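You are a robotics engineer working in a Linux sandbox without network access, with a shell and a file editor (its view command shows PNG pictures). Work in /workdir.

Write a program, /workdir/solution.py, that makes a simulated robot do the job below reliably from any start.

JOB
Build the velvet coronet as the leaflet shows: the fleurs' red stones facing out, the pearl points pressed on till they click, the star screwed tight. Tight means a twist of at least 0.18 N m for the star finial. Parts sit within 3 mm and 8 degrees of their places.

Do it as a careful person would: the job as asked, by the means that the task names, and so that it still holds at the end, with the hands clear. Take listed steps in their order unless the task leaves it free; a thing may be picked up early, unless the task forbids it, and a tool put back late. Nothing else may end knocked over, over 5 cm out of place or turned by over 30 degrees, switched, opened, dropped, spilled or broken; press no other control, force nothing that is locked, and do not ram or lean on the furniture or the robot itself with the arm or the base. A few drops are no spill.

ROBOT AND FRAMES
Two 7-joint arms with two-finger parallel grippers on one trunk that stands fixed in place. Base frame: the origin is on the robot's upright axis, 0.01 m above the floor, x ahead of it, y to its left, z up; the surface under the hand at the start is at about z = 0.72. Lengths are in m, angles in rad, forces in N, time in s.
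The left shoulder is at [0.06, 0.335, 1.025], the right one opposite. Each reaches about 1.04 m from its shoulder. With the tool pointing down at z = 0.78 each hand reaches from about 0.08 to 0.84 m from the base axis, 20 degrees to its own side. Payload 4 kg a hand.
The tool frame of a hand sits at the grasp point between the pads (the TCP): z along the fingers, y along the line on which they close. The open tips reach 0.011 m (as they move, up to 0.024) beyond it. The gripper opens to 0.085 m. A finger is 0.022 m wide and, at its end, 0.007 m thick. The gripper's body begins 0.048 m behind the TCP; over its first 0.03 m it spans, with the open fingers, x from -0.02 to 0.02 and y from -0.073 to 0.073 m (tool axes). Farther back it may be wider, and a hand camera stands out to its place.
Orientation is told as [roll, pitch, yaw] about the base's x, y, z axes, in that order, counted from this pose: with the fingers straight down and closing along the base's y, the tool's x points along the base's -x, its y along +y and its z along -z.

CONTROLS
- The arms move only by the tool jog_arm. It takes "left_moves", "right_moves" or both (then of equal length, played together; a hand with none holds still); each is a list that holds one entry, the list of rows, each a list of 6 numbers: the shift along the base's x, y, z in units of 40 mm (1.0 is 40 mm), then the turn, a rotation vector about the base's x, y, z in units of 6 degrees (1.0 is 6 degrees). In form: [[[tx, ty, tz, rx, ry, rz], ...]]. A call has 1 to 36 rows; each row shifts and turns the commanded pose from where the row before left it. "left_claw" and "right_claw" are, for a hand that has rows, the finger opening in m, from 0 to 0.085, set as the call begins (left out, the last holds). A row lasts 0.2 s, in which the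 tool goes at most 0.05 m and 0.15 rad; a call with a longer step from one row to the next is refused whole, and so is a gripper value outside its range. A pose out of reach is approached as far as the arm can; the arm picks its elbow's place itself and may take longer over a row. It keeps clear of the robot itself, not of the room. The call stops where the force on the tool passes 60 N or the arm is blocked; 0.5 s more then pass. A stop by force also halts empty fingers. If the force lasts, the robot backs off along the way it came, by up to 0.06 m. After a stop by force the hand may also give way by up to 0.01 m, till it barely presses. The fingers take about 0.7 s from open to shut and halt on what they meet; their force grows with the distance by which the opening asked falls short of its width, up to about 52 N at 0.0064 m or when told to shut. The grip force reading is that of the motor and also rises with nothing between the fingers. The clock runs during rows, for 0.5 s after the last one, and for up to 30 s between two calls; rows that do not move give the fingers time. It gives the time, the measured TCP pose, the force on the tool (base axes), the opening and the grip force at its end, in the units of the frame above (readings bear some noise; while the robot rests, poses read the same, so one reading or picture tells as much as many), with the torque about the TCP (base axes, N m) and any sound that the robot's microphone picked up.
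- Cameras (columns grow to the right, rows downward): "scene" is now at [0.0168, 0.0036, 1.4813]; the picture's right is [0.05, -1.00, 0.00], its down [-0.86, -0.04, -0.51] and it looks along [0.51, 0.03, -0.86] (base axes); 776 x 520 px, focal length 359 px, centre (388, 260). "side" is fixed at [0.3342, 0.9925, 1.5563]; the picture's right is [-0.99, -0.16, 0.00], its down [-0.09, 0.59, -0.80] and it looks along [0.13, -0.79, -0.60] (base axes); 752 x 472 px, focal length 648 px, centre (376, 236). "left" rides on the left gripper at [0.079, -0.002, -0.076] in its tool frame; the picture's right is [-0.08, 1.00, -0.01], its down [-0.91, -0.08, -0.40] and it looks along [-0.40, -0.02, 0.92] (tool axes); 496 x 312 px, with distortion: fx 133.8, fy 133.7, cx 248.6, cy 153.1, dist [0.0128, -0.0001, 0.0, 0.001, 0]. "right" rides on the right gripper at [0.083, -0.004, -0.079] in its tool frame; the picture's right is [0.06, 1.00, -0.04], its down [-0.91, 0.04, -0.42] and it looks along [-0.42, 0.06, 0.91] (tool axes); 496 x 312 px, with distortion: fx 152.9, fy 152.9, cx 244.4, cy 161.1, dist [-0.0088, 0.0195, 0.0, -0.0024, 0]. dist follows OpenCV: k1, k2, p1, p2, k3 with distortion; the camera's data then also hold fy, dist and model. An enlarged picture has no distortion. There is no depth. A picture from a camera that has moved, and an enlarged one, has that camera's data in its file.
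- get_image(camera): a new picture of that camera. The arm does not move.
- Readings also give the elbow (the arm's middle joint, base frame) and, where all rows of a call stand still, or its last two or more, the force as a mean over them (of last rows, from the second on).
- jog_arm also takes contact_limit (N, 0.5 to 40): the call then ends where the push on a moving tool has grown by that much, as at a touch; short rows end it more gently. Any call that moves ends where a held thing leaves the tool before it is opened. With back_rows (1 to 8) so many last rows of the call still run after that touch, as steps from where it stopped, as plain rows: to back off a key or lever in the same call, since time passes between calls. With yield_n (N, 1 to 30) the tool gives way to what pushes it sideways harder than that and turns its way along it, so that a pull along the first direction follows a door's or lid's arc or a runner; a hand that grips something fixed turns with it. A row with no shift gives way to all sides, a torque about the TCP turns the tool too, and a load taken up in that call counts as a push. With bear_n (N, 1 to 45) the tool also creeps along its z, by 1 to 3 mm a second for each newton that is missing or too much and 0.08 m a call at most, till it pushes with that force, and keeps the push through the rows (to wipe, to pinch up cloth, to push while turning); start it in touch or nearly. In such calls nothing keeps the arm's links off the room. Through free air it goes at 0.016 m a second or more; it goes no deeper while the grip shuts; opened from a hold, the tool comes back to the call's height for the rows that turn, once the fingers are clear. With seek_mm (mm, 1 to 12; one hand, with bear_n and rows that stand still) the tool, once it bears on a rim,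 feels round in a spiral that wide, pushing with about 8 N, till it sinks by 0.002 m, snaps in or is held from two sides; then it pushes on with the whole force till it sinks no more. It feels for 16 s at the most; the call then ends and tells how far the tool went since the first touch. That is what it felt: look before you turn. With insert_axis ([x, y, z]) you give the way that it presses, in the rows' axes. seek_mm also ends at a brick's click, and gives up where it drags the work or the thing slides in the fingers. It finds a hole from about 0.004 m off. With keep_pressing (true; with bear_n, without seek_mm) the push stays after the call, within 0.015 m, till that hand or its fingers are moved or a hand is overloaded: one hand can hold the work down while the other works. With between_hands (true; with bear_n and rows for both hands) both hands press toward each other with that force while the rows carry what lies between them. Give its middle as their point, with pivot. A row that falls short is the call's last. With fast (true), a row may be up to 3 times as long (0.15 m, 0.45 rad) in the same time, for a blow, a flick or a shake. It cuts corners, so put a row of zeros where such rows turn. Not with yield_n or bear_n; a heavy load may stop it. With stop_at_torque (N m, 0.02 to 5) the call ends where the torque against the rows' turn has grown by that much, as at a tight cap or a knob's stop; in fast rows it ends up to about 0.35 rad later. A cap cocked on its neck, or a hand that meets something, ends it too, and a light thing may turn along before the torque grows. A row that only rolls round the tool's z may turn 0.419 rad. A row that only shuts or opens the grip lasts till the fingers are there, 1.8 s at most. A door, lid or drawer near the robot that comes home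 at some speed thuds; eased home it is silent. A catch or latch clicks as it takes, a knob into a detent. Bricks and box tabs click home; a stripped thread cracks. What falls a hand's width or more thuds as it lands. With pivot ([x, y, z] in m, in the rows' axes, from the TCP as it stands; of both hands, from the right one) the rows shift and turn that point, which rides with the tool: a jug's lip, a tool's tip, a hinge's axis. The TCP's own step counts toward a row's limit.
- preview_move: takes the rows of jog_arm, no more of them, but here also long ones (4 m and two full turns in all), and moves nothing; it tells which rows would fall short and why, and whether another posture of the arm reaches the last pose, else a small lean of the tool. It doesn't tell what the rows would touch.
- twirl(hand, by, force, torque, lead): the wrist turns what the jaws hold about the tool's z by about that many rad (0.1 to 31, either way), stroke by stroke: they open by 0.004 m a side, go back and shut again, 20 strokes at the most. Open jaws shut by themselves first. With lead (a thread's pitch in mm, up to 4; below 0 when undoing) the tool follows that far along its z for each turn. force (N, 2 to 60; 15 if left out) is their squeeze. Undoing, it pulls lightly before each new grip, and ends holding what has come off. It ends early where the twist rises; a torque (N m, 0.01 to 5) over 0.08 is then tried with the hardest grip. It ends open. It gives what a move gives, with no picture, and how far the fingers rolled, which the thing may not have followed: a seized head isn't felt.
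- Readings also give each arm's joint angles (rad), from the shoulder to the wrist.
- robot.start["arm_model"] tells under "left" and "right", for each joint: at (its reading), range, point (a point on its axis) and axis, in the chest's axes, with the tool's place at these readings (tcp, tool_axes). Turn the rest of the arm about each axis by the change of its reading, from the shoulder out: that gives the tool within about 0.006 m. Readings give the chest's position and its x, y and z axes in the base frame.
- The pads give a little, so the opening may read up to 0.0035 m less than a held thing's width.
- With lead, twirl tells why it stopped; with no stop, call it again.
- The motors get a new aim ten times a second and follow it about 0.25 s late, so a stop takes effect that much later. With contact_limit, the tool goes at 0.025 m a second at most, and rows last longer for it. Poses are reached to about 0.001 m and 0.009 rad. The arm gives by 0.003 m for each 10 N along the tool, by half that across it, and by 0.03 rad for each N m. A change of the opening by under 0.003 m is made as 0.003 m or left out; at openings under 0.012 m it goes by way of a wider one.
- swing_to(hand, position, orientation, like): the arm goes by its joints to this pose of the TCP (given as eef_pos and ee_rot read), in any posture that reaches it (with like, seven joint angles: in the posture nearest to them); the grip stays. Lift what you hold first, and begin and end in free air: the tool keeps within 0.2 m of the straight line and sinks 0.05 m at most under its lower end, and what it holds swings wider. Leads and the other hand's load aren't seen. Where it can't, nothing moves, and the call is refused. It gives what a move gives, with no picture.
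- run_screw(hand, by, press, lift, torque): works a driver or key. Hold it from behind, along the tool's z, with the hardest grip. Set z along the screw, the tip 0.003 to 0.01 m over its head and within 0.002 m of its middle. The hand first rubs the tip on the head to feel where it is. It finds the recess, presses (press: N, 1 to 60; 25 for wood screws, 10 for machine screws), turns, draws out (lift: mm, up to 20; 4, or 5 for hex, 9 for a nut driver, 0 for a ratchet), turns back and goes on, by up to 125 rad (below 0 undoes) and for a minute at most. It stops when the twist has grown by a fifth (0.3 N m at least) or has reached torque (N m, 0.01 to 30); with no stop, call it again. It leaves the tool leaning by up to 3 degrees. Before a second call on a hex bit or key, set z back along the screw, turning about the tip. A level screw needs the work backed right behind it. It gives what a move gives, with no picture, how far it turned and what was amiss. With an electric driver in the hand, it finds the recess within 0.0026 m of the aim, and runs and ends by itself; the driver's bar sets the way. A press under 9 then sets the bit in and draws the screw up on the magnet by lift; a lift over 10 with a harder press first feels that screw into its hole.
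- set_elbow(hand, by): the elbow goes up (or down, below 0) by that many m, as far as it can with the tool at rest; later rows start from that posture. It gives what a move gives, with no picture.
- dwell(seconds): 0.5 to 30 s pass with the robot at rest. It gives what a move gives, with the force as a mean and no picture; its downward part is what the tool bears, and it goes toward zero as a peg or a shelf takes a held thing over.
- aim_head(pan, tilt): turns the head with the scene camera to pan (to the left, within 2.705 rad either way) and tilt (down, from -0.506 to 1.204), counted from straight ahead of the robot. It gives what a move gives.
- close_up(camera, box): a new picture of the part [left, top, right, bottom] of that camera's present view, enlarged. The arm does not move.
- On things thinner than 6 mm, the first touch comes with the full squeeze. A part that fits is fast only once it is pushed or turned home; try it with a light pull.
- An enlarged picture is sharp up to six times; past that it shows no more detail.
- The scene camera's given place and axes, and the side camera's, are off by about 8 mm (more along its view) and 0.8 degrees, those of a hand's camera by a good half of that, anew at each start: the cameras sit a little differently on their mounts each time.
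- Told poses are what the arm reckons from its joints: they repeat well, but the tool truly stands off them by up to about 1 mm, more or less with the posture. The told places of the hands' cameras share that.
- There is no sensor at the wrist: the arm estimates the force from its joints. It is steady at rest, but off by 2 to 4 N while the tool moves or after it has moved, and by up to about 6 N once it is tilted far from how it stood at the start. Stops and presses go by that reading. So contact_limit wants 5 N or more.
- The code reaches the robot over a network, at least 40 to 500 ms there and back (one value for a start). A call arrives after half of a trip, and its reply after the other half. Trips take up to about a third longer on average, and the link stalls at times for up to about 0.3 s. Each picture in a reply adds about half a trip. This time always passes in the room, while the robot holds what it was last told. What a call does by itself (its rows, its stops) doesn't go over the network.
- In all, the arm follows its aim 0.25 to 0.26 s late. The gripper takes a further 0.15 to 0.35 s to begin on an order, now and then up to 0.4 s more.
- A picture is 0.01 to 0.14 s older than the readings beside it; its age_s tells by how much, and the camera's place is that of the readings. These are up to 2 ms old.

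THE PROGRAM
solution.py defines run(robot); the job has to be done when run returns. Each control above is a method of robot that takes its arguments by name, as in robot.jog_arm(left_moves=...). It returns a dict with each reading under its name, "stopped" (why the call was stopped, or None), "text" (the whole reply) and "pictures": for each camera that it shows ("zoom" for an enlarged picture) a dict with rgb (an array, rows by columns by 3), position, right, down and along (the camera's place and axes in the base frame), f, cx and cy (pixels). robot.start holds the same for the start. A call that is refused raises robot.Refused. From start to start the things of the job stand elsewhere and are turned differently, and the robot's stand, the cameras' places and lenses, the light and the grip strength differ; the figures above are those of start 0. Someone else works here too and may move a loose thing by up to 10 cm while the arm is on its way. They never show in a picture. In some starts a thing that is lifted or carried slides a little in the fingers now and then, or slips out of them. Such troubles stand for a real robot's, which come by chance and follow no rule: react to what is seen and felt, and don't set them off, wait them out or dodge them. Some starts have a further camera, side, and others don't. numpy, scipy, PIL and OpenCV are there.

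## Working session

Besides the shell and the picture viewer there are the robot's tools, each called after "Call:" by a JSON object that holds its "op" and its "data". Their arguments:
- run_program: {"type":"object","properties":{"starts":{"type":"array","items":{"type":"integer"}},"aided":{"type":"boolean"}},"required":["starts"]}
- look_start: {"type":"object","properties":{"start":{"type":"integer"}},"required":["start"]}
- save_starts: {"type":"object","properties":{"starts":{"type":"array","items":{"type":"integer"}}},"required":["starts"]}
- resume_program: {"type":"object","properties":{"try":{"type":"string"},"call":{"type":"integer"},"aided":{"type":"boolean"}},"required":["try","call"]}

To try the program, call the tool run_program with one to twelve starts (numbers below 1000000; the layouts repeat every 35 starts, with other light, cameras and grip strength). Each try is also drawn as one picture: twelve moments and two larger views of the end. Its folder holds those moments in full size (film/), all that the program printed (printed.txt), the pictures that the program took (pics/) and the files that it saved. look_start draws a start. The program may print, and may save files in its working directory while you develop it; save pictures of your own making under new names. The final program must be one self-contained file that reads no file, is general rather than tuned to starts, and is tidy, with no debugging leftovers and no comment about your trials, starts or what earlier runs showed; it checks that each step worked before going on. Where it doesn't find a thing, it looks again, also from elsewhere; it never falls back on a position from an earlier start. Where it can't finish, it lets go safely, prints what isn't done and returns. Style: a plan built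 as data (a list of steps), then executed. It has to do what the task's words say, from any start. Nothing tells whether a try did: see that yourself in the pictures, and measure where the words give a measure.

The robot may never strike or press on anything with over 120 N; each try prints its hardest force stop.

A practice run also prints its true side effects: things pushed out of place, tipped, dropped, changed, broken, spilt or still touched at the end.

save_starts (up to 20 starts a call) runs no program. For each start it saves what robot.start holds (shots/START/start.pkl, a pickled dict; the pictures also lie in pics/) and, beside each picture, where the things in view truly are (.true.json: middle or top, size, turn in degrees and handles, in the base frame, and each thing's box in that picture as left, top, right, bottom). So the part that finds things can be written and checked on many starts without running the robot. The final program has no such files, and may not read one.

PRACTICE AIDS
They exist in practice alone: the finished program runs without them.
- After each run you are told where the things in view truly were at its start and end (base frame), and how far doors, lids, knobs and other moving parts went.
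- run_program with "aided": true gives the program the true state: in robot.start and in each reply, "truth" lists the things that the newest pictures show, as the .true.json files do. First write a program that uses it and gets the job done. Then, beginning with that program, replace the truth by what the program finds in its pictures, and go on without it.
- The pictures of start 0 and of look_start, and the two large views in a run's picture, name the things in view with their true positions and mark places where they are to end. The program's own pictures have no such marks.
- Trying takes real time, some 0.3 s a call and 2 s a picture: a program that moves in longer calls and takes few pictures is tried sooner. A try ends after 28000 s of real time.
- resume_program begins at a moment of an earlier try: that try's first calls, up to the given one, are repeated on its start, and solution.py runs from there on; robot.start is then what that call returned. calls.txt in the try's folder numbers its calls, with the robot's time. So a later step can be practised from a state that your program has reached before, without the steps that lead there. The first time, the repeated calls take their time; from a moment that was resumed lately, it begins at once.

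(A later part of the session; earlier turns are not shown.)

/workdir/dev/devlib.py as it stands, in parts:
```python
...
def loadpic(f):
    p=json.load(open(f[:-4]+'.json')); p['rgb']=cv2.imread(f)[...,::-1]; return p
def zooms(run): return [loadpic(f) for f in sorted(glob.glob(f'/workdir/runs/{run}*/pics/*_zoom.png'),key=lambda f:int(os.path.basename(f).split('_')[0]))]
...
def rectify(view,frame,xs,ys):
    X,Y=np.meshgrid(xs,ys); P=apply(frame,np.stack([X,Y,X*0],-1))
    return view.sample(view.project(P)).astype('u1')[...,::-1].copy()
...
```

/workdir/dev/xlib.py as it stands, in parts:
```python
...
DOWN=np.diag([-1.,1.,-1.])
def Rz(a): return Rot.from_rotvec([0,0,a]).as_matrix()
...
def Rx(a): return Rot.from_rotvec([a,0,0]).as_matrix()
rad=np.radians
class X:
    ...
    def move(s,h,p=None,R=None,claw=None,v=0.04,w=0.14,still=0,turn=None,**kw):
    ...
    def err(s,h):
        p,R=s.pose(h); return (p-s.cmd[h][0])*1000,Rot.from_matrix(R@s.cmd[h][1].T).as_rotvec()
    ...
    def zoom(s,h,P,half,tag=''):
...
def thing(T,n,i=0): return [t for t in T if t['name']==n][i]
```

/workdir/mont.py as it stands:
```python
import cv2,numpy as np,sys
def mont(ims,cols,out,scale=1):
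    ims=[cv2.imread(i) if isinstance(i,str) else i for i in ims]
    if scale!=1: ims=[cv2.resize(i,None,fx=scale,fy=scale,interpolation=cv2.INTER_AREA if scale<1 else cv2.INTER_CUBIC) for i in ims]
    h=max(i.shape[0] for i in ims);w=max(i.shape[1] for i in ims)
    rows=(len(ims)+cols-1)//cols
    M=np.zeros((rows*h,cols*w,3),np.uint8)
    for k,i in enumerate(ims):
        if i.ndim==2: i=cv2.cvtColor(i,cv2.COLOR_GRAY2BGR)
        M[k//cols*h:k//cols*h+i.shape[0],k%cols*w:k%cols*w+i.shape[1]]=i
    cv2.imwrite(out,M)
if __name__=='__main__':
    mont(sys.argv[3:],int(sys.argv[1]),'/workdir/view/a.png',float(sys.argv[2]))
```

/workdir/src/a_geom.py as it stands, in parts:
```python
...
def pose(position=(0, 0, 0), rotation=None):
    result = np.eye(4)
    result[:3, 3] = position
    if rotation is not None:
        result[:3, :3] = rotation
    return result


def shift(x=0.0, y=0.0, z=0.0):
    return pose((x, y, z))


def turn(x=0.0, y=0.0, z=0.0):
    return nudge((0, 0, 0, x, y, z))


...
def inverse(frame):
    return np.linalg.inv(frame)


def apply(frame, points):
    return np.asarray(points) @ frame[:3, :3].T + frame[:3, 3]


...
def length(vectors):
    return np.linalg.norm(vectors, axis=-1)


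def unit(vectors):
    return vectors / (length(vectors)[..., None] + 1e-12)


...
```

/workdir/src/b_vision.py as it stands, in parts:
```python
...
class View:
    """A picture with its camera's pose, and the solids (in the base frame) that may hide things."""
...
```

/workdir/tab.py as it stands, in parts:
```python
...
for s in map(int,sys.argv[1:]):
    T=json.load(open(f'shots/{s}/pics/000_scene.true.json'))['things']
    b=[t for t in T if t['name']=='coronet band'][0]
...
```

Call:
{"op": "resume_program", "data": {"try": "008_start7", "call": 230, "aided": true}}

```text
start 7: the program ran to its end; ended at 395 s after 54 calls; force stops 0; side effects: coronet star is still touched; picture: runs/009_start7/film.png
truly, at the start (base frame, m): coronet band middle [0.454, 0.066, 0.809], turned -76.0 degrees; velvet dome middle [0.331, 0.258, 0.772], turned -76.0 degrees; silver arch middle [0.438, 0.285, 0.776], turned -76.0 degrees; gold arch middle [0.499, 0.3, 0.779], turned -76.0 degrees; gold fleur middle [0.39, -0.102, 0.766], turned 104.0 degrees; gold fleur middle [0.457, -0.085, 0.766], turned 104.0 degrees; gold fleur middle [0.524, -0.068, 0.766], turned 104.0 degrees; gold fleur middle [0.591, -0.051, 0.766], turned 104.0 degrees; gold collar middle [0.441, -0.216, 0.739], turned -76.0 degrees; blue orb middle [0.499, -0.299, 0.739], turned 139.0 degrees; pearl point middle [0.398, -0.218, 0.741], turned 162.0 degrees; pearl point middle [0.568, -0.296, 0.732], turned -113.0 degrees; pearl point middle [0.419, -0.287, 0.732], turned -118.0 degrees; pearl point middle [0.605, -0.108, 0.751], turned -76.0 degrees; star finial middle [0.599, -0.176, 0.753], turned -76.0 degrees; coronet leaflet middle [0.733, 0.164, 0.858], turned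 -72.0 degrees
truly, at the end (base frame, m): coronet band middle [0.455, 0.069, 0.809], turned -126.0 degrees; velvet dome middle [0.455, 0.069, 0.791], turned -126.0 degrees; silver arch middle [0.454, 0.069, 0.796], turned -126.0 degrees; gold arch middle [0.454, 0.068, 0.799], turned 143.0 degrees; gold fleur middle [0.39, -0.101, 0.765], turned 104.0 degrees; gold fleur middle [0.498, 0.129, 0.79], turned 54.0 degrees; gold fleur middle [0.524, -0.068, 0.765], turned 104.0 degrees; gold fleur middle [0.591, -0.051, 0.765], turned 104.0 degrees; gold collar middle [0.454, 0.069, 0.844], turned -127.0 degrees; blue orb middle [0.454, 0.069, 0.862], turned 87.0 degrees; pearl point middle [0.398, -0.218, 0.741], turned 162.0 degrees; pearl point middle [0.568, -0.296, 0.732], turned -113.0 degrees; pearl point middle [0.419, -0.287, 0.732], turned -118.0 degrees; pearl point middle [0.384, 0.058, 0.793], turned -125.0 degrees; star finial middle [0.455, 0.069, 0.895], turned 121.0 degrees; coronet board middle [0.454, 0.067, 0.738], turned -76.0 degrees
 0.915 14.27 F 5.0 T -0.16 0.0056  None [14.0, -76.0]
10 0.9149 4.18 F 24.4 T 0.07 0.0056  None [4.0, -76.0]
20 0.9149 -5.5 F 28.7 T -0.04 0.0056  None [-5.0, -76.0]
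30 0.9149 -15.47 F 28.4 T 0.01 0.0056  None [-15.0, -76.0]
40 0.9148 -25.21 F 32.0 T 0.26 0.0056  None [-25.0, -76.0]
50 0.9148 -35.18 F 29.9 T 0.2 0.0059  None [-35.0, -76.0]
60 0.9145 -45.21 F 30.7 T 0.36 0.0059  None [-45.0, -76.0]
70 0.9145 -55.0 F 27.0 T 0.32 0.0059  None [-54.0, -76.0]
80 0.9145 -64.69 F 30.5 T 0.59 0.0059  None [-64.0, -76.0]
90 0.9145 -74.83 F 30.7 T 0.68 0.0059  None [-74.0, -76.0]
100 0.9144 -84.4 F 30.6 T 0.81 0.0059  None [-83.0, -76.0]
110 0.9146 -94.31 F 29.9 T 0.91 0.0059  None [-93.0, -76.0]
120 0.9146 -104.11 F 31.3 T 0.93 0.0064  None [-103.0, -76.0]
130 0.9146 -114.02 F 28.0 T 0.95 0.0064  None [-112.0, -76.0]
140 0.9146 -123.64 F 30.0 T 1.13 0.0064  None [-122.0, -76.0]
150 0.9146 -133.44 F 30.6 T 1.28 0.0064  None [-131.0, -76.0]
160 0.9145 -143.3 F 31.0 T 1.4 0.0067  None [-140.0, -77.0]
170 0.9145 -153.21 F 30.2 T 1.45 0.0067  None [-149.0, -77.0]
180 0.9145 -162.66 F 28.2 T 1.6 0.0073  None [-158.0, -77.0]
190 0.9145 -172.75 F 29.8 T 1.68 0.0073  None [-168.0, -77.0]
200 0.9143 177.33 F 29.8 T 1.65 0.0073  None [-178.0, -85.0]
210 0.9142 167.19 F 27.9 T 1.58 0.0073  None [172.0, -92.0]
220 0.9142 157.51 F 29.6 T 1.88 0.0076  None [163.0, -93.0]
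230 0.9142 147.19 F 30.0 T 1.55 0.0073  None [151.0, -101.0]
240 0.9142 136.99 F 30.9 T 1.45 0.0073  None [141.0, -109.0]
250 0.9145 127.31 F 30.2 T 1.62 0.0073  None [132.0, -117.0]
260 0.9145 117.17 F 30.4 T 1.56 0.0073  None [122.0, -126.0]
```

```bash
cd /workdir
cat > dev/x7.py <<'EOF'
def run(robot):
    x=X(robot); T=robot.start['truth']
    b=thing(T,'coronet band'); k=b['size'][2]/.1478; yaw=rad(b['yaw']); z0=b['foot_top_z'][0]
    O=np.array([*b['centre'][:2],z0])
    def P(px,py,pz): return O+Rz(yaw)@np.array([px,py,pz])*k*1e-3
    def Rt(a): return Rz(yaw+np.pi/2+rad(a))@DOWN
    def say(tag,h):
        l=x.last
        print(tag,'t%.0f'%l['clock'],x.err(h)[0].round(1),x.err(h)[1].round(3),'F',l[h+'_force'],'op',l[h+'_opening'],l[h+'_joint angles'],l['stopped'],l.get('heard'),[a for a in l if a not in robot.start and 'mean' not in a and 'allow' not in a])
    def at(n,i=0):
        t=thing(T,n,i); return np.array([*t['centre'][:2],t['foot_top_z'][0]])
    i=[i for i,t in enumerate([t for t in T if t['name']=='pearl point']) if t['tilt']==0][0]
    H=P(150,-20,130)
    for tag,src,a0,gz,gx in(('pearl',at('pearl point',i),0,42,1),('star',at('star finial'),-90,42,1)):
        x.move('left',[.45,.35,1.0],DOWN)
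        h='right'; s=src+[0,0,gz*1e-3]
        x.move(h,[s[0],s[1],z0+.2],Rt(a0),claw=.03); x.move(h,s+[0,0,.04]); x.move(h,s,v=.01); x.move(h,claw=0.); x.move(h,s+[0,0,.02],v=.008); x.move(h,s+[0,0,.12])
        x.move(h,None,DOWN)
        R2=Rx(rad(45))@DOWN; ax=-R2[:,2]
        x.move(h,H+ax*gz*1e-3,R2); say(tag+' present',h)
        z1=np.array([0,-.7071,-.7071]); x1=-ax; R1=np.c_[x1,np.cross(z1,x1),z1]; R1=Rot.from_matrix(R1).as_matrix()
        g=H+ax*gx*1e-3-z1*.018
        x.move('left',g-z1*.06+[0,0,.1],R1,claw=.035); x.move('left',g-z1*.04,R1); say('near','left')
        x.zoom('left',H,.04); x.move('left',g,R1,v=.008); say('at','left'); x.zoom('scene',H,.15)
        x.move('left',claw=0.); say('grip','left'); x.move('right',claw=.03); say('open','right')
        x.move('right',H+ax*(gz+35)*1e-3,R2,v=.008); say('back','right'); x.zoom('right',H+ax*.015,.04); x.zoom('left',H+ax*.015,.04); x.zoom('scene',H,.03)
        x.move('right',H+ax*gz*1e-3,R2,v=.008); x.move('right',claw=0.); say('grip','right'); x.move('left',claw=.035); x.move('left',g-z1*.04,R1,v=.008); x.zoom('left',H+ax*.01,.04)
        x.move('left',g-z1*.06+[0,0,.1],R1);x.move('left',[.45,.35,1.0],DOWN)
        x.move(h,s+[0,0,.12],DOWN); x.move(h,s+[0,0,.02],Rt(a0)); x.move(h,s,Rt(a0),contact_limit=8.); say('home',h); x.move(h,claw=.03); x.move(h,s+[0,0,.16])
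EOF
cat dev/xlib.py dev/x7.py > solution.py
```

```text
(no output)
```

Call:
{"op": "run_program", "data": {"starts": [7], "aided": true}}

```text
start 7: the program ran to its end; ended at 87 s after 64 calls; force stops 0; side effects: coronet star was dropped, not set down; picture: runs/010_start7/film.png
truly, at the start (base frame, m): coronet band middle [0.454, 0.066, 0.809], turned -76.0 degrees; velvet dome middle [0.331, 0.258, 0.772], turned -76.0 degrees; silver arch middle [0.438, 0.285, 0.776], turned -76.0 degrees; gold arch middle [0.499, 0.3, 0.779], turned -76.0 degrees; gold fleur middle [0.39, -0.102, 0.766], turned 104.0 degrees; gold fleur middle [0.457, -0.085, 0.766], turned 104.0 degrees; gold fleur middle [0.524, -0.068, 0.766], turned 104.0 degrees; gold fleur middle [0.591, -0.051, 0.766], turned 104.0 degrees; gold collar middle [0.441, -0.216, 0.739], turned -76.0 degrees; blue orb middle [0.499, -0.299, 0.739], turned 139.0 degrees; pearl point middle [0.398, -0.218, 0.741], turned 162.0 degrees; pearl point middle [0.568, -0.296, 0.732], turned -113.0 degrees; pearl point middle [0.419, -0.287, 0.732], turned -118.0 degrees; pearl point middle [0.605, -0.108, 0.751], turned -76.0 degrees; star finial middle [0.599, -0.176, 0.753], turned -76.0 degrees; coronet leaflet middle [0.733, 0.164, 0.858], turned -72.0 degrees
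truly, at the end (base frame, m): coronet band middle [0.454, 0.066, 0.809], turned -76.0 degrees; velvet dome middle [0.331, 0.258, 0.772], turned -76.0 degrees; silver arch middle [0.438, 0.285, 0.776], turned -76.0 degrees; gold arch middle [0.499, 0.3, 0.779], turned -76.0 degrees; gold fleur middle [0.39, -0.102, 0.766], turned 104.0 degrees; gold fleur middle [0.456, -0.084, 0.766], turned 104.0 degrees; gold fleur middle [0.524, -0.068, 0.766], turned 104.0 degrees; gold fleur middle [0.59, -0.051, 0.766], turned 104.0 degrees; gold collar middle [0.441, -0.216, 0.739], turned -76.0 degrees; blue orb middle [0.499, -0.299, 0.739], turned 139.0 degrees; pearl point middle [0.398, -0.218, 0.741], turned 162.0 degrees; pearl point middle [0.568, -0.296, 0.732], turned -113.0 degrees; pearl point middle [0.419, -0.287, 0.732], turned -118.0 degrees; pearl point middle [0.531, -0.122, 0.741], turned 176.0 degrees; star finial middle [0.499, -0.112, 0.74], turned 40.0 degrees; coronet board middle [0.454, 0.066, 0.738], turned -76.0 degrees
pearl present t12 [ 0.4  0.4 -0.1] [ 0.004 -0.002  0.005] F [-1.5, -0.2, -0.7] op 0.0137 [-0.731, 1.028, -1.236, 1.923, 0.312, 0.567, 2.733] None None []
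near t18 [ -1.5  24.4 103.9] [0.019 0.018 0.049] F [0.2, -0.3, -1.5] op 0.0344 [-0.035, 1.712, -2.546, 1.749, 1.634, 1.789, 3.056] None None ['left hand out of reach, approached as far as the arm can']
at t19 [ -0.2  49.1 116.5] [0.018 0.027 0.049] F [0.3, -1.7, -2.7] op 0.0344 [-0.03, 1.747, -2.538, 1.759, 1.655, 1.782, 3.065] None None ['left hand out of reach, approached as far as the arm can']
grip t20 [-0.1  0.   0.1] [0. 0. 0.] F [0.2, -2.0, -2.6] op 0.0 [-0.03, 1.747, -2.538, 1.759, 1.655, 1.782, 3.065] None None []
open t22 [0. 0. 0.] [0. 0. 0.] F [-0.9, -1.4, -0.9] op 0.03 [-0.731, 1.028, -1.236, 1.925, 0.312, 0.565, 2.733] None thud ['heard']
back t23 [-0.3  0.2  0.3] [0.004 0.    0.003] F [-0.4, 0.4, 0.6] op 0.03 [-0.815, 1.005, -1.3, 1.902, 0.291, 0.663, 2.749] None None []
grip t27 [ 0.  -0.1  0.2] [ 0.    -0.    -0.002] F [-0.7, -1.8, 0.8] op 0.0 [-0.728, 1.025, -1.237, 1.92, 0.321, 0.574, 2.719] None None []
home t38 [-0.2  0.1  0.1] [-0.001  0.003 -0.003] F [-2.1, -2.1, 0.0] op 0.0 [0.049, 1.063, -0.719, 1.264, 0.712, 1.073, 2.538] None None []
star present t56 [-0.6  0.7  0.3] [0.002 0.    0.004] F [-1.5, -2.4, 1.1] op 0.0056 [-0.731, 1.03, -1.243, 1.927, 0.326, 0.565, 2.716] None None []
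near t61 [ -1.4  23.5 104.9] [0.015 0.022 0.042] F [0.4, -0.1, -0.4] op 0.0347 [-0.065, 1.691, -2.501, 1.74, 1.599, 1.737, 3.065] None None ['left hand out of reach, approached as far as the arm can']
at t62 [ -1.6  49.8 124. ] [0.014 0.029 0.051] F [0.1, -0.4, -0.4] op 0.0347 [-0.082, 1.698, -2.463, 1.752, 1.595, 1.7, 3.056] None None ['left hand out of reach, approached as far as the arm can']
grip t64 [0. 0. 0.] [0. 0. 0.] F [0.2, -0.6, -0.4] op 0.0 [-0.082, 1.698, -2.464, 1.752, 1.595, 1.7, 3.056] None None []
open t65 [0.  0.  0.1] [0. 0. 0.] F [-2.0, -1.7, 0.7] op 0.03 [-0.73, 1.026, -1.243, 1.927, 0.326, 0.565, 2.712] None thud ['heard']
back t67 [ 0.6 -0.   0. ] [-0.    -0.002  0.002] F [0.0, -1.0, 0.8] op 0.03 [-0.812, 1.009, -1.306, 1.901, 0.305, 0.667, 2.733] None None []
grip t70 [0.2 0.1 0.3] [ 0.    -0.    -0.009] F [0.3, -2.8, 1.1] op 0.0 [-0.735, 1.028, -1.244, 1.934, 0.335, 0.557, 2.7] None None []
home t83 [-0.5  0.3  0.6] [-0.001 -0.004 -0.004] F [-1.3, -1.3, 1.8] op 0.0 [0.061, 0.923, -0.403, 1.405, 0.415, 0.895, 1.232] None None []
```

```bash
cd /workdir && python3 - <<'EOF'
import glob,cv2
from mont import mont
mont([cv2.resize(cv2.imread(f),(400,256)) for f in sorted(glob.glob('runs/010_start7/pics/*zoom.png'))],3,'view/a.png')
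EOF
```

```text
(no output)
```

View /workdir/view/a.png

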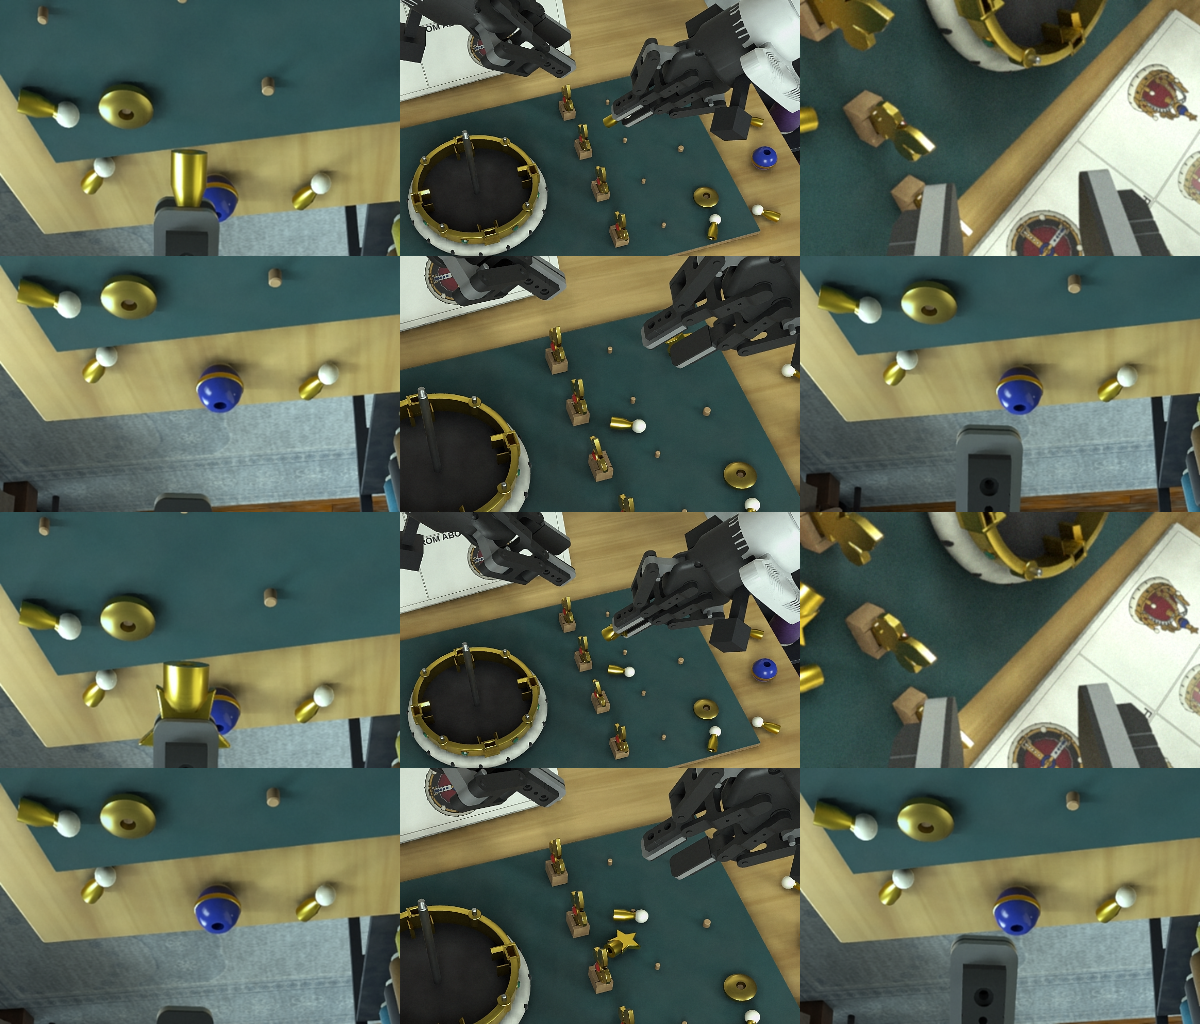

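```bash
cd /workdir && cat > dev/k1.py <<'EOF'
from devlib import *
seen=set()
for f in sorted(glob.glob('runs/*/log.pkl')):
    try: s,log=pickle.load(open(f,'rb'))
    except Exception: continue
    for l in [s]+log:
        for h in HANDS:
            if h+'_eef_pos' not in l: continue
            q=np.array(l[h+'_joint angles']); key=(h,tuple((q/.25).round()))
            if key in seen: continue
            seen.add(key)
            T=pose(l[h+'_eef_pos'],Rotation.from_euler('xyz',l[h+'_ee_rot']).as_matrix())@DOWN
            S=np.array([.06,.33*SIDE[h],1.025]); W=apply(T,[0,0,-.3095]); u=unit(W-S); d=length(W-S)
            out=unit(np.cross([0,0,1],u))*SIDE[h]; up=np.cross(u,out)*SIDE[h]
            E=np.array(l[h+'_elbow'])-S; phi=np.arctan2(E@out,E@up)
            a=(d*d+.4208**2-.3143**2)/2/d; rho=np.sqrt(max(.4208**2-a*a,0)); p=22*DEG
            fo=unit((d-a)*u-rho*(np.cos(p)*up+np.sin(p)*out))@T[:3,:3]
            print(f[5:8],h[0],T[:3,3].round(2),'tilt%3d'%(np.arccos(-T[2,2])/DEG),'d%.2f'%d,'phi%4d'%(phi/DEG),'q6 %.2f %.2f'%(q[5],np.arccos(fo[2])),'q7 %.2f %.2f'%(q[6],-SIDE[h]*np.arctan2(fo[1],fo[0])),q[[0,1,2,4]].round(1))
EOF
python3 dev/k1.py | awk 'NR%2==0'
```

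```text
003 r [ 0.46 -0.29  1.02] tilt  0 d0.50 phi  54 q6 1.49 1.27 q7 2.31 2.71 [-0.8  0.7 -1.5  0.7]
005 r [ 0.42 -0.19  1.08] tilt  0 d0.53 phi  20 q6 1.45 1.46 q7 2.51 2.47 [-0.4  0.3 -1.   0.3]
005 r [ 0.4 -0.5  1.1] tilt  0 d0.54 phi  12 q6 1.48 1.51 q7 2.93 2.79 [-1.   0.2 -0.7  0.1]
005 l [0.52 0.07 0.94] tilt  0 d0.58 phi  27 q6 1.24 1.22 q7 2.29 2.33 [ 0.2  0.7 -0.7  0.5]
005 l [0.49 0.15 0.94] tilt  0 d0.52 phi  10 q6 1.08 1.13 q7 1.04 0.84 [ 0.2  0.5 -0.3  0.2]
005 l [0.4  0.08 0.94] tilt  0 d0.48 phi  -3 q6 1.02 1.08 q7 -0.55 -1.01 [ 0.8  0.4  0.2 -0.1]
005 l [0.32 0.08 0.95] tilt 25 d0.34 phi  -3 q6 0.66 0.97 q7 -1.47 -1.94 [1.6 0.1 0.5 0.5]
005 l [0.46 0.1  0.94] tilt  0 d0.51 phi  -1 q6 1.05 1.11 q7 0.32 -0.08 [ 0.6  0.5  0.1 -0. ]
005 l [0.36 0.3  0.89] tilt 23 d0.23 phi   6 q6 0.17 0.41 q7 2.41 1.82 [-0.7  0.1 -0.9  0.7]
005 l [0.45 0.5  0.88] tilt 40 d0.56 phi  30 q6 1.36 1.37 q7 2.21 2.31 [-1.1  0.9 -0.7 -0. ]
005 l [0.43 0.3  0.89] tilt 30 d0.26 phi  12 q6 0.20 0.39 q7 1.29 1.41 [-0.5  0.3 -0.7  1.9]
005 l [0.56 0.5  0.88] tilt 40 d0.64 phi  44 q6 1.52 1.53 q7 1.98 2.18 [-0.9  1.1 -0.8  0.1]
005 l [0.5  0.29 0.89] tilt 30 d0.31 phi  18 q6 0.30 0.39 q7 1.66 1.64 [-0.5  0.4 -0.8  1.5]
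005 l [0.63 0.49 0.88] tilt 39 d0.69 phi  50 q6 1.67 1.67 q7 1.92 2.10 [-0.8  1.3 -0.9  0.2]
005 r [ 0.45 -0.12  1.05] tilt  0 d0.56 phi  27 q6 1.43 1.42 q7 2.31 2.36 [-0.1  0.5 -0.9  0.4]
005 r [ 0.45 -0.12  1.05] tilt  0 d0.55 phi  15 q6 1.38 1.41 q7 0.90 0.79 [ 0.1  0.4 -0.6  0.2]
006 r [ 0.5 -0.2  1. ] tilt  0 d0.54 phi  29 q6 1.32 1.29 q7 2.48 2.55 [-0.3  0.6 -0.9  0.4]
006 r [0.44 0.14 0.85] tilt  0 d0.61 phi  36 q6 1.23 1.16 q7 2.10 2.23 [ 0.6  1.  -0.7  0.6]
006 l [0.45 0.07 0.98] tilt  0 d0.54 phi  37 q6 1.33 1.24 q7 1.81 1.98 [-0.   0.7 -1.   0.6]
006 l [0.45 0.07 0.84] tilt  0 d0.49 phi  37 q6 1.02 0.89 q7 1.66 1.88 [ 0.1  0.8 -0.9  0.8]
006 l [0.45 0.1  0.85] tilt  0 d0.47 phi  24 q6 0.90 0.89 q7 0.33 0.35 [ 0.1  0.7 -0.6  0.5]
006 l [0.49 0.07 0.86] tilt  0 d0.52 phi  39 q6 1.10 0.98 q7 1.75 1.98 [ 0.   0.9 -0.9  0.7]
006 r [0.45 0.07 0.86] tilt  0 d0.58 phi  47 q6 1.28 1.10 q7 2.03 2.29 [ 0.3  1.  -1.   0.8]
006 r [0.45 0.07 0.92] tilt  0 d0.59 phi   6 q6 1.19 1.24 q7 -0.61 -0.81 [ 0.7  0.7 -0.1  0.1]
006 r [ 0.4  -0.45  1.08] tilt  2 d0.52 phi   0 q6 1.43 1.48 q7 0.59 0.25 [-0.1  0.1  0.2  0. ]
```

```bash
cd /workdir && python3 - <<'EOF'
import sys; sys.path.insert(0,'dev')
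from devlib import *
ims=[]
for s in range(20):
    T=json.load(open(f'shots/{s}/pics/000_scene.true.json'))['things']; b=thing(T,'coronet band')
    B=shift(*b['centre'][:2],b['foot_top_z'][0])@turn(z=b['yaw']*DEG)
    v=View(loadpic(f'shots/{s}/pics/000_scene.png'))
    im=rectify(v,B@shift(z=-.0085),np.arange(200,650,1.7)*MM,np.arange(500,-250,-1.7)*MM); im=(255*(im/255)**.7).astype('u1')
    cv2.putText(im,str(s),(3,15),0,.5,(0,0,255)); ims.append(im)
mont(ims,7,'view/a.png')
EOF
```

```text
(no output)
```

View /workdir/view/a.png

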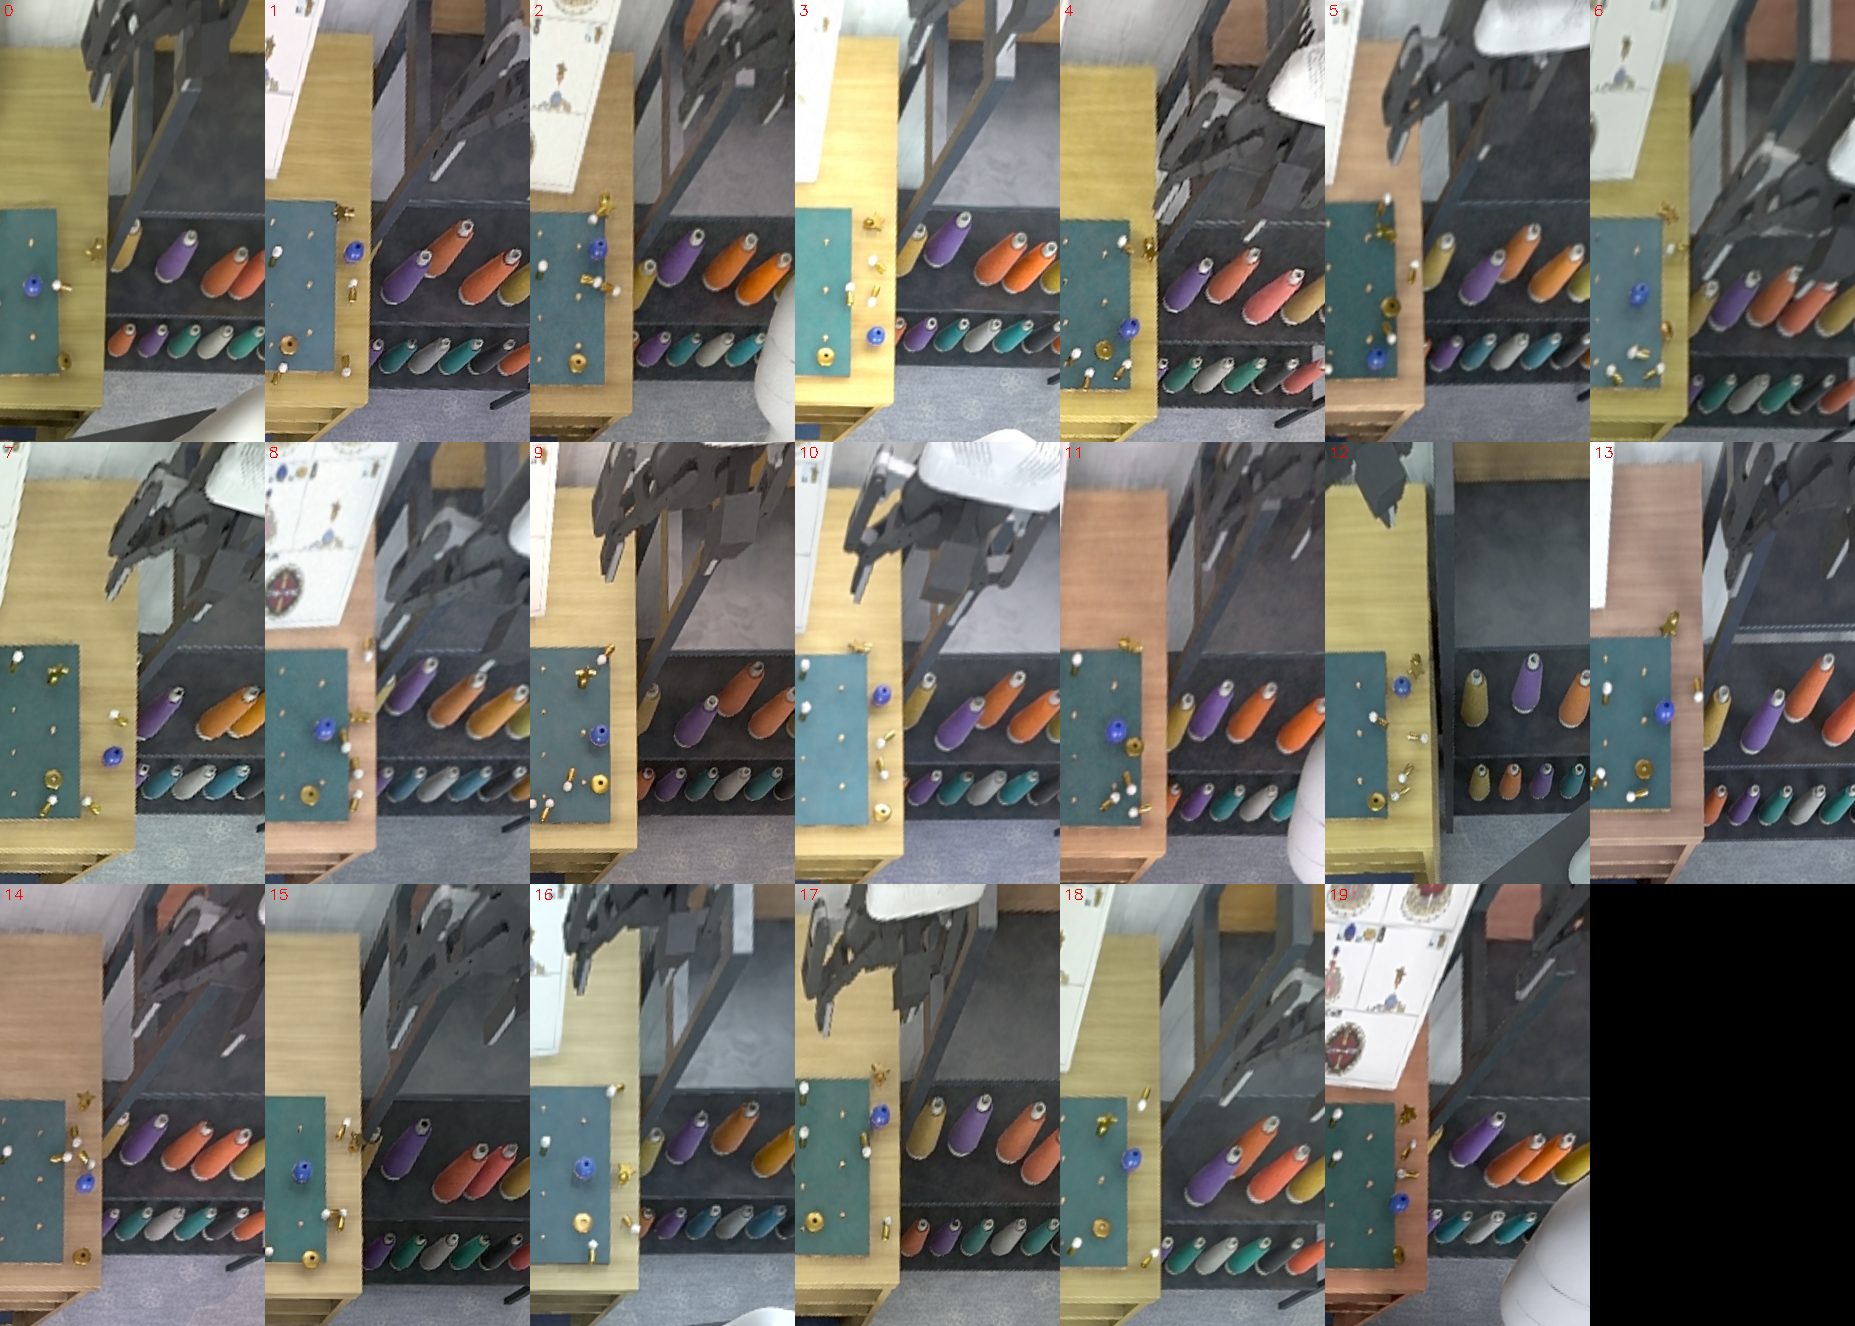

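```bash
cd /workdir && cat dev/shelf.py | cut -c1-260; python3 - <<'EOF'
import sys; sys.path.insert(0,'dev')
from devlib import *
fs=sorted(glob.glob('runs/005*/pics/*_zoom.png'))[3:6]+[f for s in (0,1,2,3,4,5,6,7,8,9,10,12) for f in glob.glob(f'shots/{s}/pics/000_side.png')][:3]
mont([cv2.resize((255*(cv2.imread(f)/255)**.7).astype('u1'),(560,352)) for f in fs],3,'view/a.png')
EOF
```

```text
import sys; sys.path[:0]=['/workdir','/workdir/dev']
from xlib import *
from mont import mont
import json,glob
def ray(p,u,v): 
    d=np.array(p['along'])+np.array(p['right'])*(u-p['cx'])/p['f']+np.array(p['down'])*(v-p['cy'])/p['f']
    return np.array(p['position']),d/np.linalg.norm(d)
def tri(rs):
    A=sum(np.eye(3)-np.outer(d,d) for c,d in rs); b=sum((np.eye(3)-np.outer(d,d))@c for c,d in rs)
    P=np.linalg.solve(A,b); return P,[np.linalg.norm(np.cross(P-c,d)) for c,d in rs]
z=json.load(open(sorted(glob.glob('runs/004_start9/pics/*zoom.json'))[-1])); s=json.load(open('runs/004_start9/pics/000_side.json'))
P,e=tri([ray(z,509,110),ray(s,1160-776,68)]); print(Rz(rad(95))@(P-[.483,.073,.748]),e)
P,e=tri([ray(z,445,375),ray(s,1304-776,208)]); print('table corner',Rz(rad(95))@(P-[.483,.073,.748]),e)
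ims=[]
for i in range(20):
    d=pickle.load(open(f'shots/{i}/start.pkl','rb')); b=thing(json.load(open(f'shots/{i}/pics/000_scene.true.json'))['things'],'coronet band')
    p=d['pictures']['scene']; row=[]
    for zz in (-.009,.17):
        X_,Y_=np.meshgrid(np.arange(.25,.6,.002),np.arange(.45,-.25,-.002))
        W=np.stack([X_,Y_,X_*0+zz],-1)@Rz(rad(b['yaw'])).T+[*b['centre'][:2],b['foot_top_z'][0]]
        q=(W-p['position'])@np.array([p['right'],p['down'],p['along']]).T
        im=cv2.remap(p['rgb'][...,::-1],(q[...,0]/q[...,2]*p['f']+p['cx']).astype('f4'),(q[...,1]/q[...,2]*p['f']+p['cy']).astype('f4'),1)
        im=(255*(im/255)**.7).astype('u1')
        im[::4,75]=(0,0,255); im[225,::4]=(0,0,255); row.append(im)
    ims.append(np.hstack(row))
mont(ims,5,'view/a.png')
```

View /workdir/view/a.png

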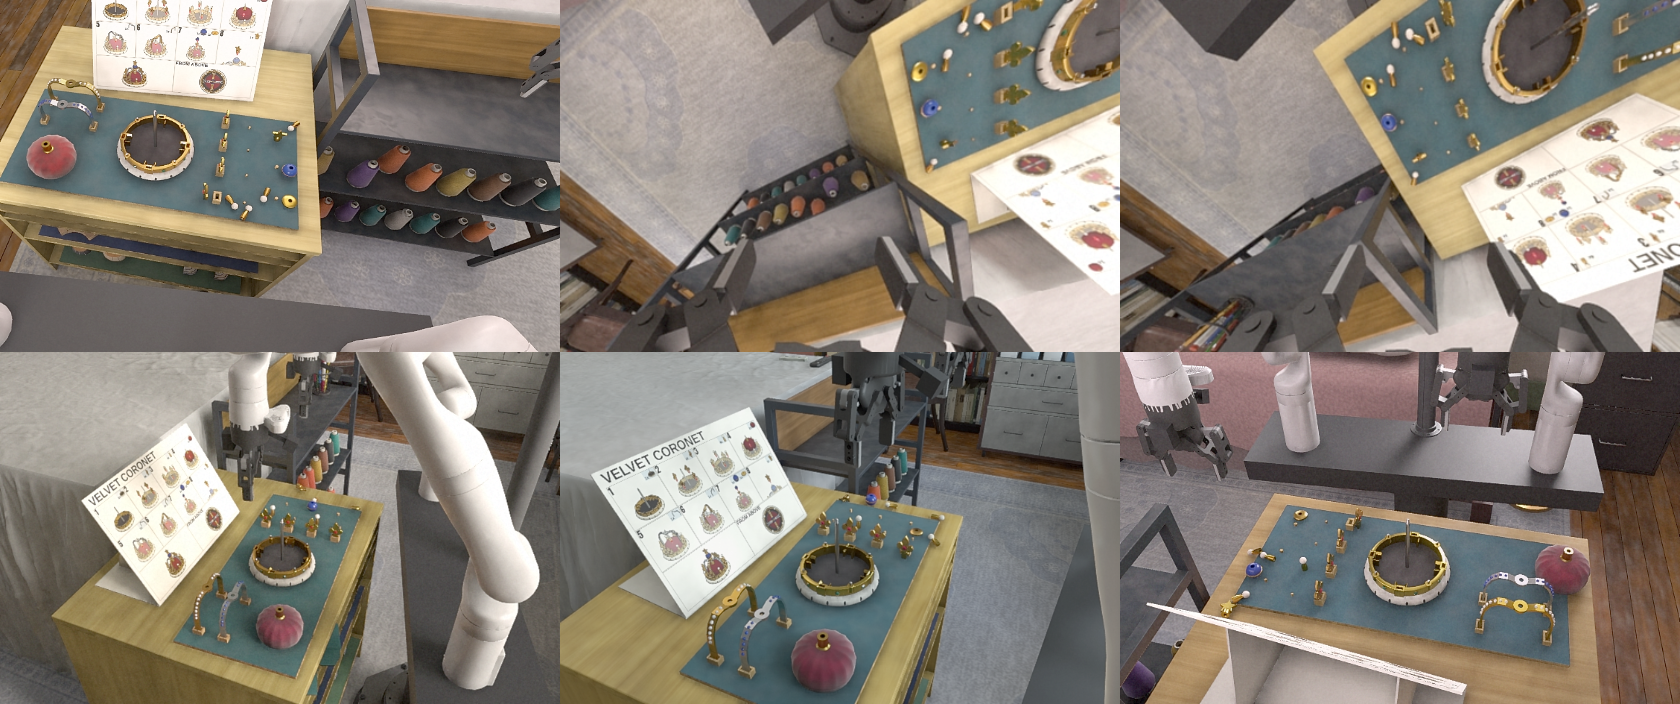

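```bash
cd /workdir && python3 - <<'EOF'
import sys; sys.path.insert(0,'dev')
from devlib import *
d,x=pickle.load(open('dev/band2.pkl','rb')); print({k:round(float(v),2) for k,v in d.items()})
for s in range(20):
    p=pickle.load(open(f'shots/{s}/start.pkl','rb'))
    T=[t for f in glob.glob(f'shots/{s}/pics/*.true.json') for t in json.load(open(f))['things']]; b=thing(T,'coronet band')
    B=shift(*b['centre'][:2],b['foot_top_z'][0])@turn(z=b['yaw']*DEG)
    L=[t for t in T if 'leaflet' in t['name']]
    print(s,b['centre'][:2],b['yaw'],b['size'][0],p['head pan, tilt'],[(q.get('model'),q.get('dist',[0,0])[:2]) for k,q in p['pictures'].items() if k!='side'],(apply(inverse(B),L[0]['centre']),L[0]['size'],L[0]['yaw']-b['yaw']) if L else '', {t['name'] for t in T}-{t['name'] for t in T if any(w in t['name'] for w in('coronet','gold','pearl','star','orb','dome','arch'))})
print({k:v for k,v in zooms('010')[0].items() if k!='rgb'},{k:v for k,v in zooms('010')[1].items() if k!='rgb'})
EOF
```

```text
{'ro': 74.77, 'ri': 67.77, 'top': 39.01, 'bz': 39.65, 'rw': 73.0, 'fr': 85.08, 'fz': 10.67, 'fh': 7.97, 'R': 70.94, 'pr': 6.07, 'pz': 42.02, 'pinr': 2.25, 'pinz': 49.8, 'so': 76.72, 'si': 65.11, 'sw': 9.07, 'sz': 40.43, 'sb': 18.7, 'gi': 54.34, 'gy': 7.42, 'gt': 0.64, 'gf': 3.47, 'gz': 37.01, 'postr': 3.74, 'pz1': 139.34, 'pz2': 148.13, 'tr': 2.81, 'floor': 15.0, 'bx': 311.79, 'by': 141.53}
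0 [0.476, 0.056] -101.0 0.168 [0.051, 1.033] [(None, [0, 0]), ('radial', array([-0.009,  0.019])), ('radial', array([ 0.013, -0.   ]))]  set()
1 [0.554, 0.046] -80.0 0.168 [0.075, 0.937] [(None, [0, 0]), ('radial', array([ 0.011, -0.003])), ('radial', array([ 0.015, -0.002]))]  set()
2 [0.487, 0.019] -94.0 0.174 [0.094, 0.998] [(None, [0, 0]), ('radial', array([-0.015,  0.004])), ('radial', array([-0.026,  0.   ]))]  set()
3 [0.45, 0.024] -94.0 0.167 [-0.106, 1.028] [(None, [0, 0]), ('radial', array([-0.034,  0.013])), ('radial', array([-0.029,  0.015]))]  set()
4 [0.577, 0.05] -76.0 0.175 [0.007, 0.93] [(None, [0, 0]), ('radial', array([-0.037,  0.018])), ('radial', array([-0.046,  0.012]))]  set()
5 [0.535, 0.011] -95.0 0.176 [0.11, 0.979] [(None, [0, 0]), ('radial', array([-0.043,  0.017])), ('radial', array([-0.05 ,  0.024]))]  set()
6 [0.674, 0.041] -79.0 0.175 [-0.037, 0.852] [(None, [0, 0]), ('radial', array([-0.017,  0.005])), ('radial', array([-0.055,  0.021]))]  set()
7 [0.454, 0.066] -76.0 0.171 [-0.038, 1.061] [(None, [0, 0]), ('radial', array([0.008, 0.001])), ('radial', array([-0.019,  0.012]))] (array([-0.028,  0.294,  0.124]), [0.42, 0.193, 0.265], 4.0) set()
8 [0.479, 0.057] -76.0 0.175 [0.047, 1.002] [(None, [0, 0]), ('radial', array([-0.005,  0.003])), ('radial', array([ 0.016, -0.006]))]  set()
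9 [0.483, 0.073] -95.0 0.176 [0.101, 0.995] [(None, [0, 0]), ('radial', array([-0.027,  0.014])), ('radial', array([-0.015, -0.   ]))]  set()
10 [0.453, 0.159] -77.0 0.169 [0.096, 1.056] [(None, [0, 0]), ('radial', array([ 0.006, -0.013])), ('radial', array([-0.006, -0.003]))]  set()
11 [0.553, 0.008] -97.0 0.178 [-0.042, 0.929] [(None, [0, 0]), ('radial', array([-0.045,  0.015])), ('radial', array([0.014, 0.016]))]  set()
12 [0.64, 0.056] -127.0 0.166 [0.044, 0.922] [(None, [0, 0]), ('radial', array([-0.054,  0.01 ])), ('radial', array([ 0.009, -0.005]))]  set()
13 [0.623, 0.02] -101.0 0.168 [0.145, 0.976] [(None, [0, 0]), ('radial', array([ 0.001, -0.004])), ('radial', array([ 0.017, -0.006]))]  set()
14 [0.466, 0.047] -79.0 0.168 [0.019, 1.014] [(None, [0, 0]), ('radial', array([ 0.013, -0.004])), ('radial', array([ 0.02 , -0.015]))]  set()
15 [0.572, -0.02] -93.0 0.168 [-0.068, 0.923] [(None, [0, 0]), ('radial', array([-0.022,  0.006])), ('radial', array([-0.017,  0.014]))]  set()
16 [0.461, 0.037] -96.0 0.175 [-0.12, 1.175] [(None, [0, 0]), ('radial', array([-0.015,  0.001])), ('radial', array([-0.032, -0.   ]))]  set()
17 [0.574, 0.057] -100.0 0.174 [0.129, 0.929] [(None, [0, 0]), ('radial', array([-0.043, -0.004])), ('radial', array([ 0.014, -0.018]))]  set()
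18 [0.588, 0.017] -80.0 0.17 [0.012, 0.904] [(None, [0, 0]), ('radial', array([0.006, 0.015])), ('radial', array([0.012, 0.011]))]  set()
19 [0.458, -0.071] -89.0 0.17 [-0.113, 0.983] [(None, [0, 0]), ('radial', array([-0.017, -0.012])), ('radial', array([-0.038, -0.   ]))]  set()
{'position': [0.4612, 0.0934, 1.0119], 'right': [0.9957, 0.0901, 0.0194], 'down': [0.0069, -0.2833, 0.959], 'along': [0.0919, -0.9548, -0.2827], 'f': 809.1, 'cx': 281.5, 'cy': 493.4, 'age_s': 0.021} {'position': [0.0149, -0.0028, 1.4793], 'right': [-0.0383, -0.9993, 0.0], 'down': [-0.8719, 0.0334, -0.4886], 'along': [0.4882, -0.0187, -0.8725], 'f': 1317.8, 'cx': 272.7, 'cy': 434.1, 'age_s': 0.046}
```

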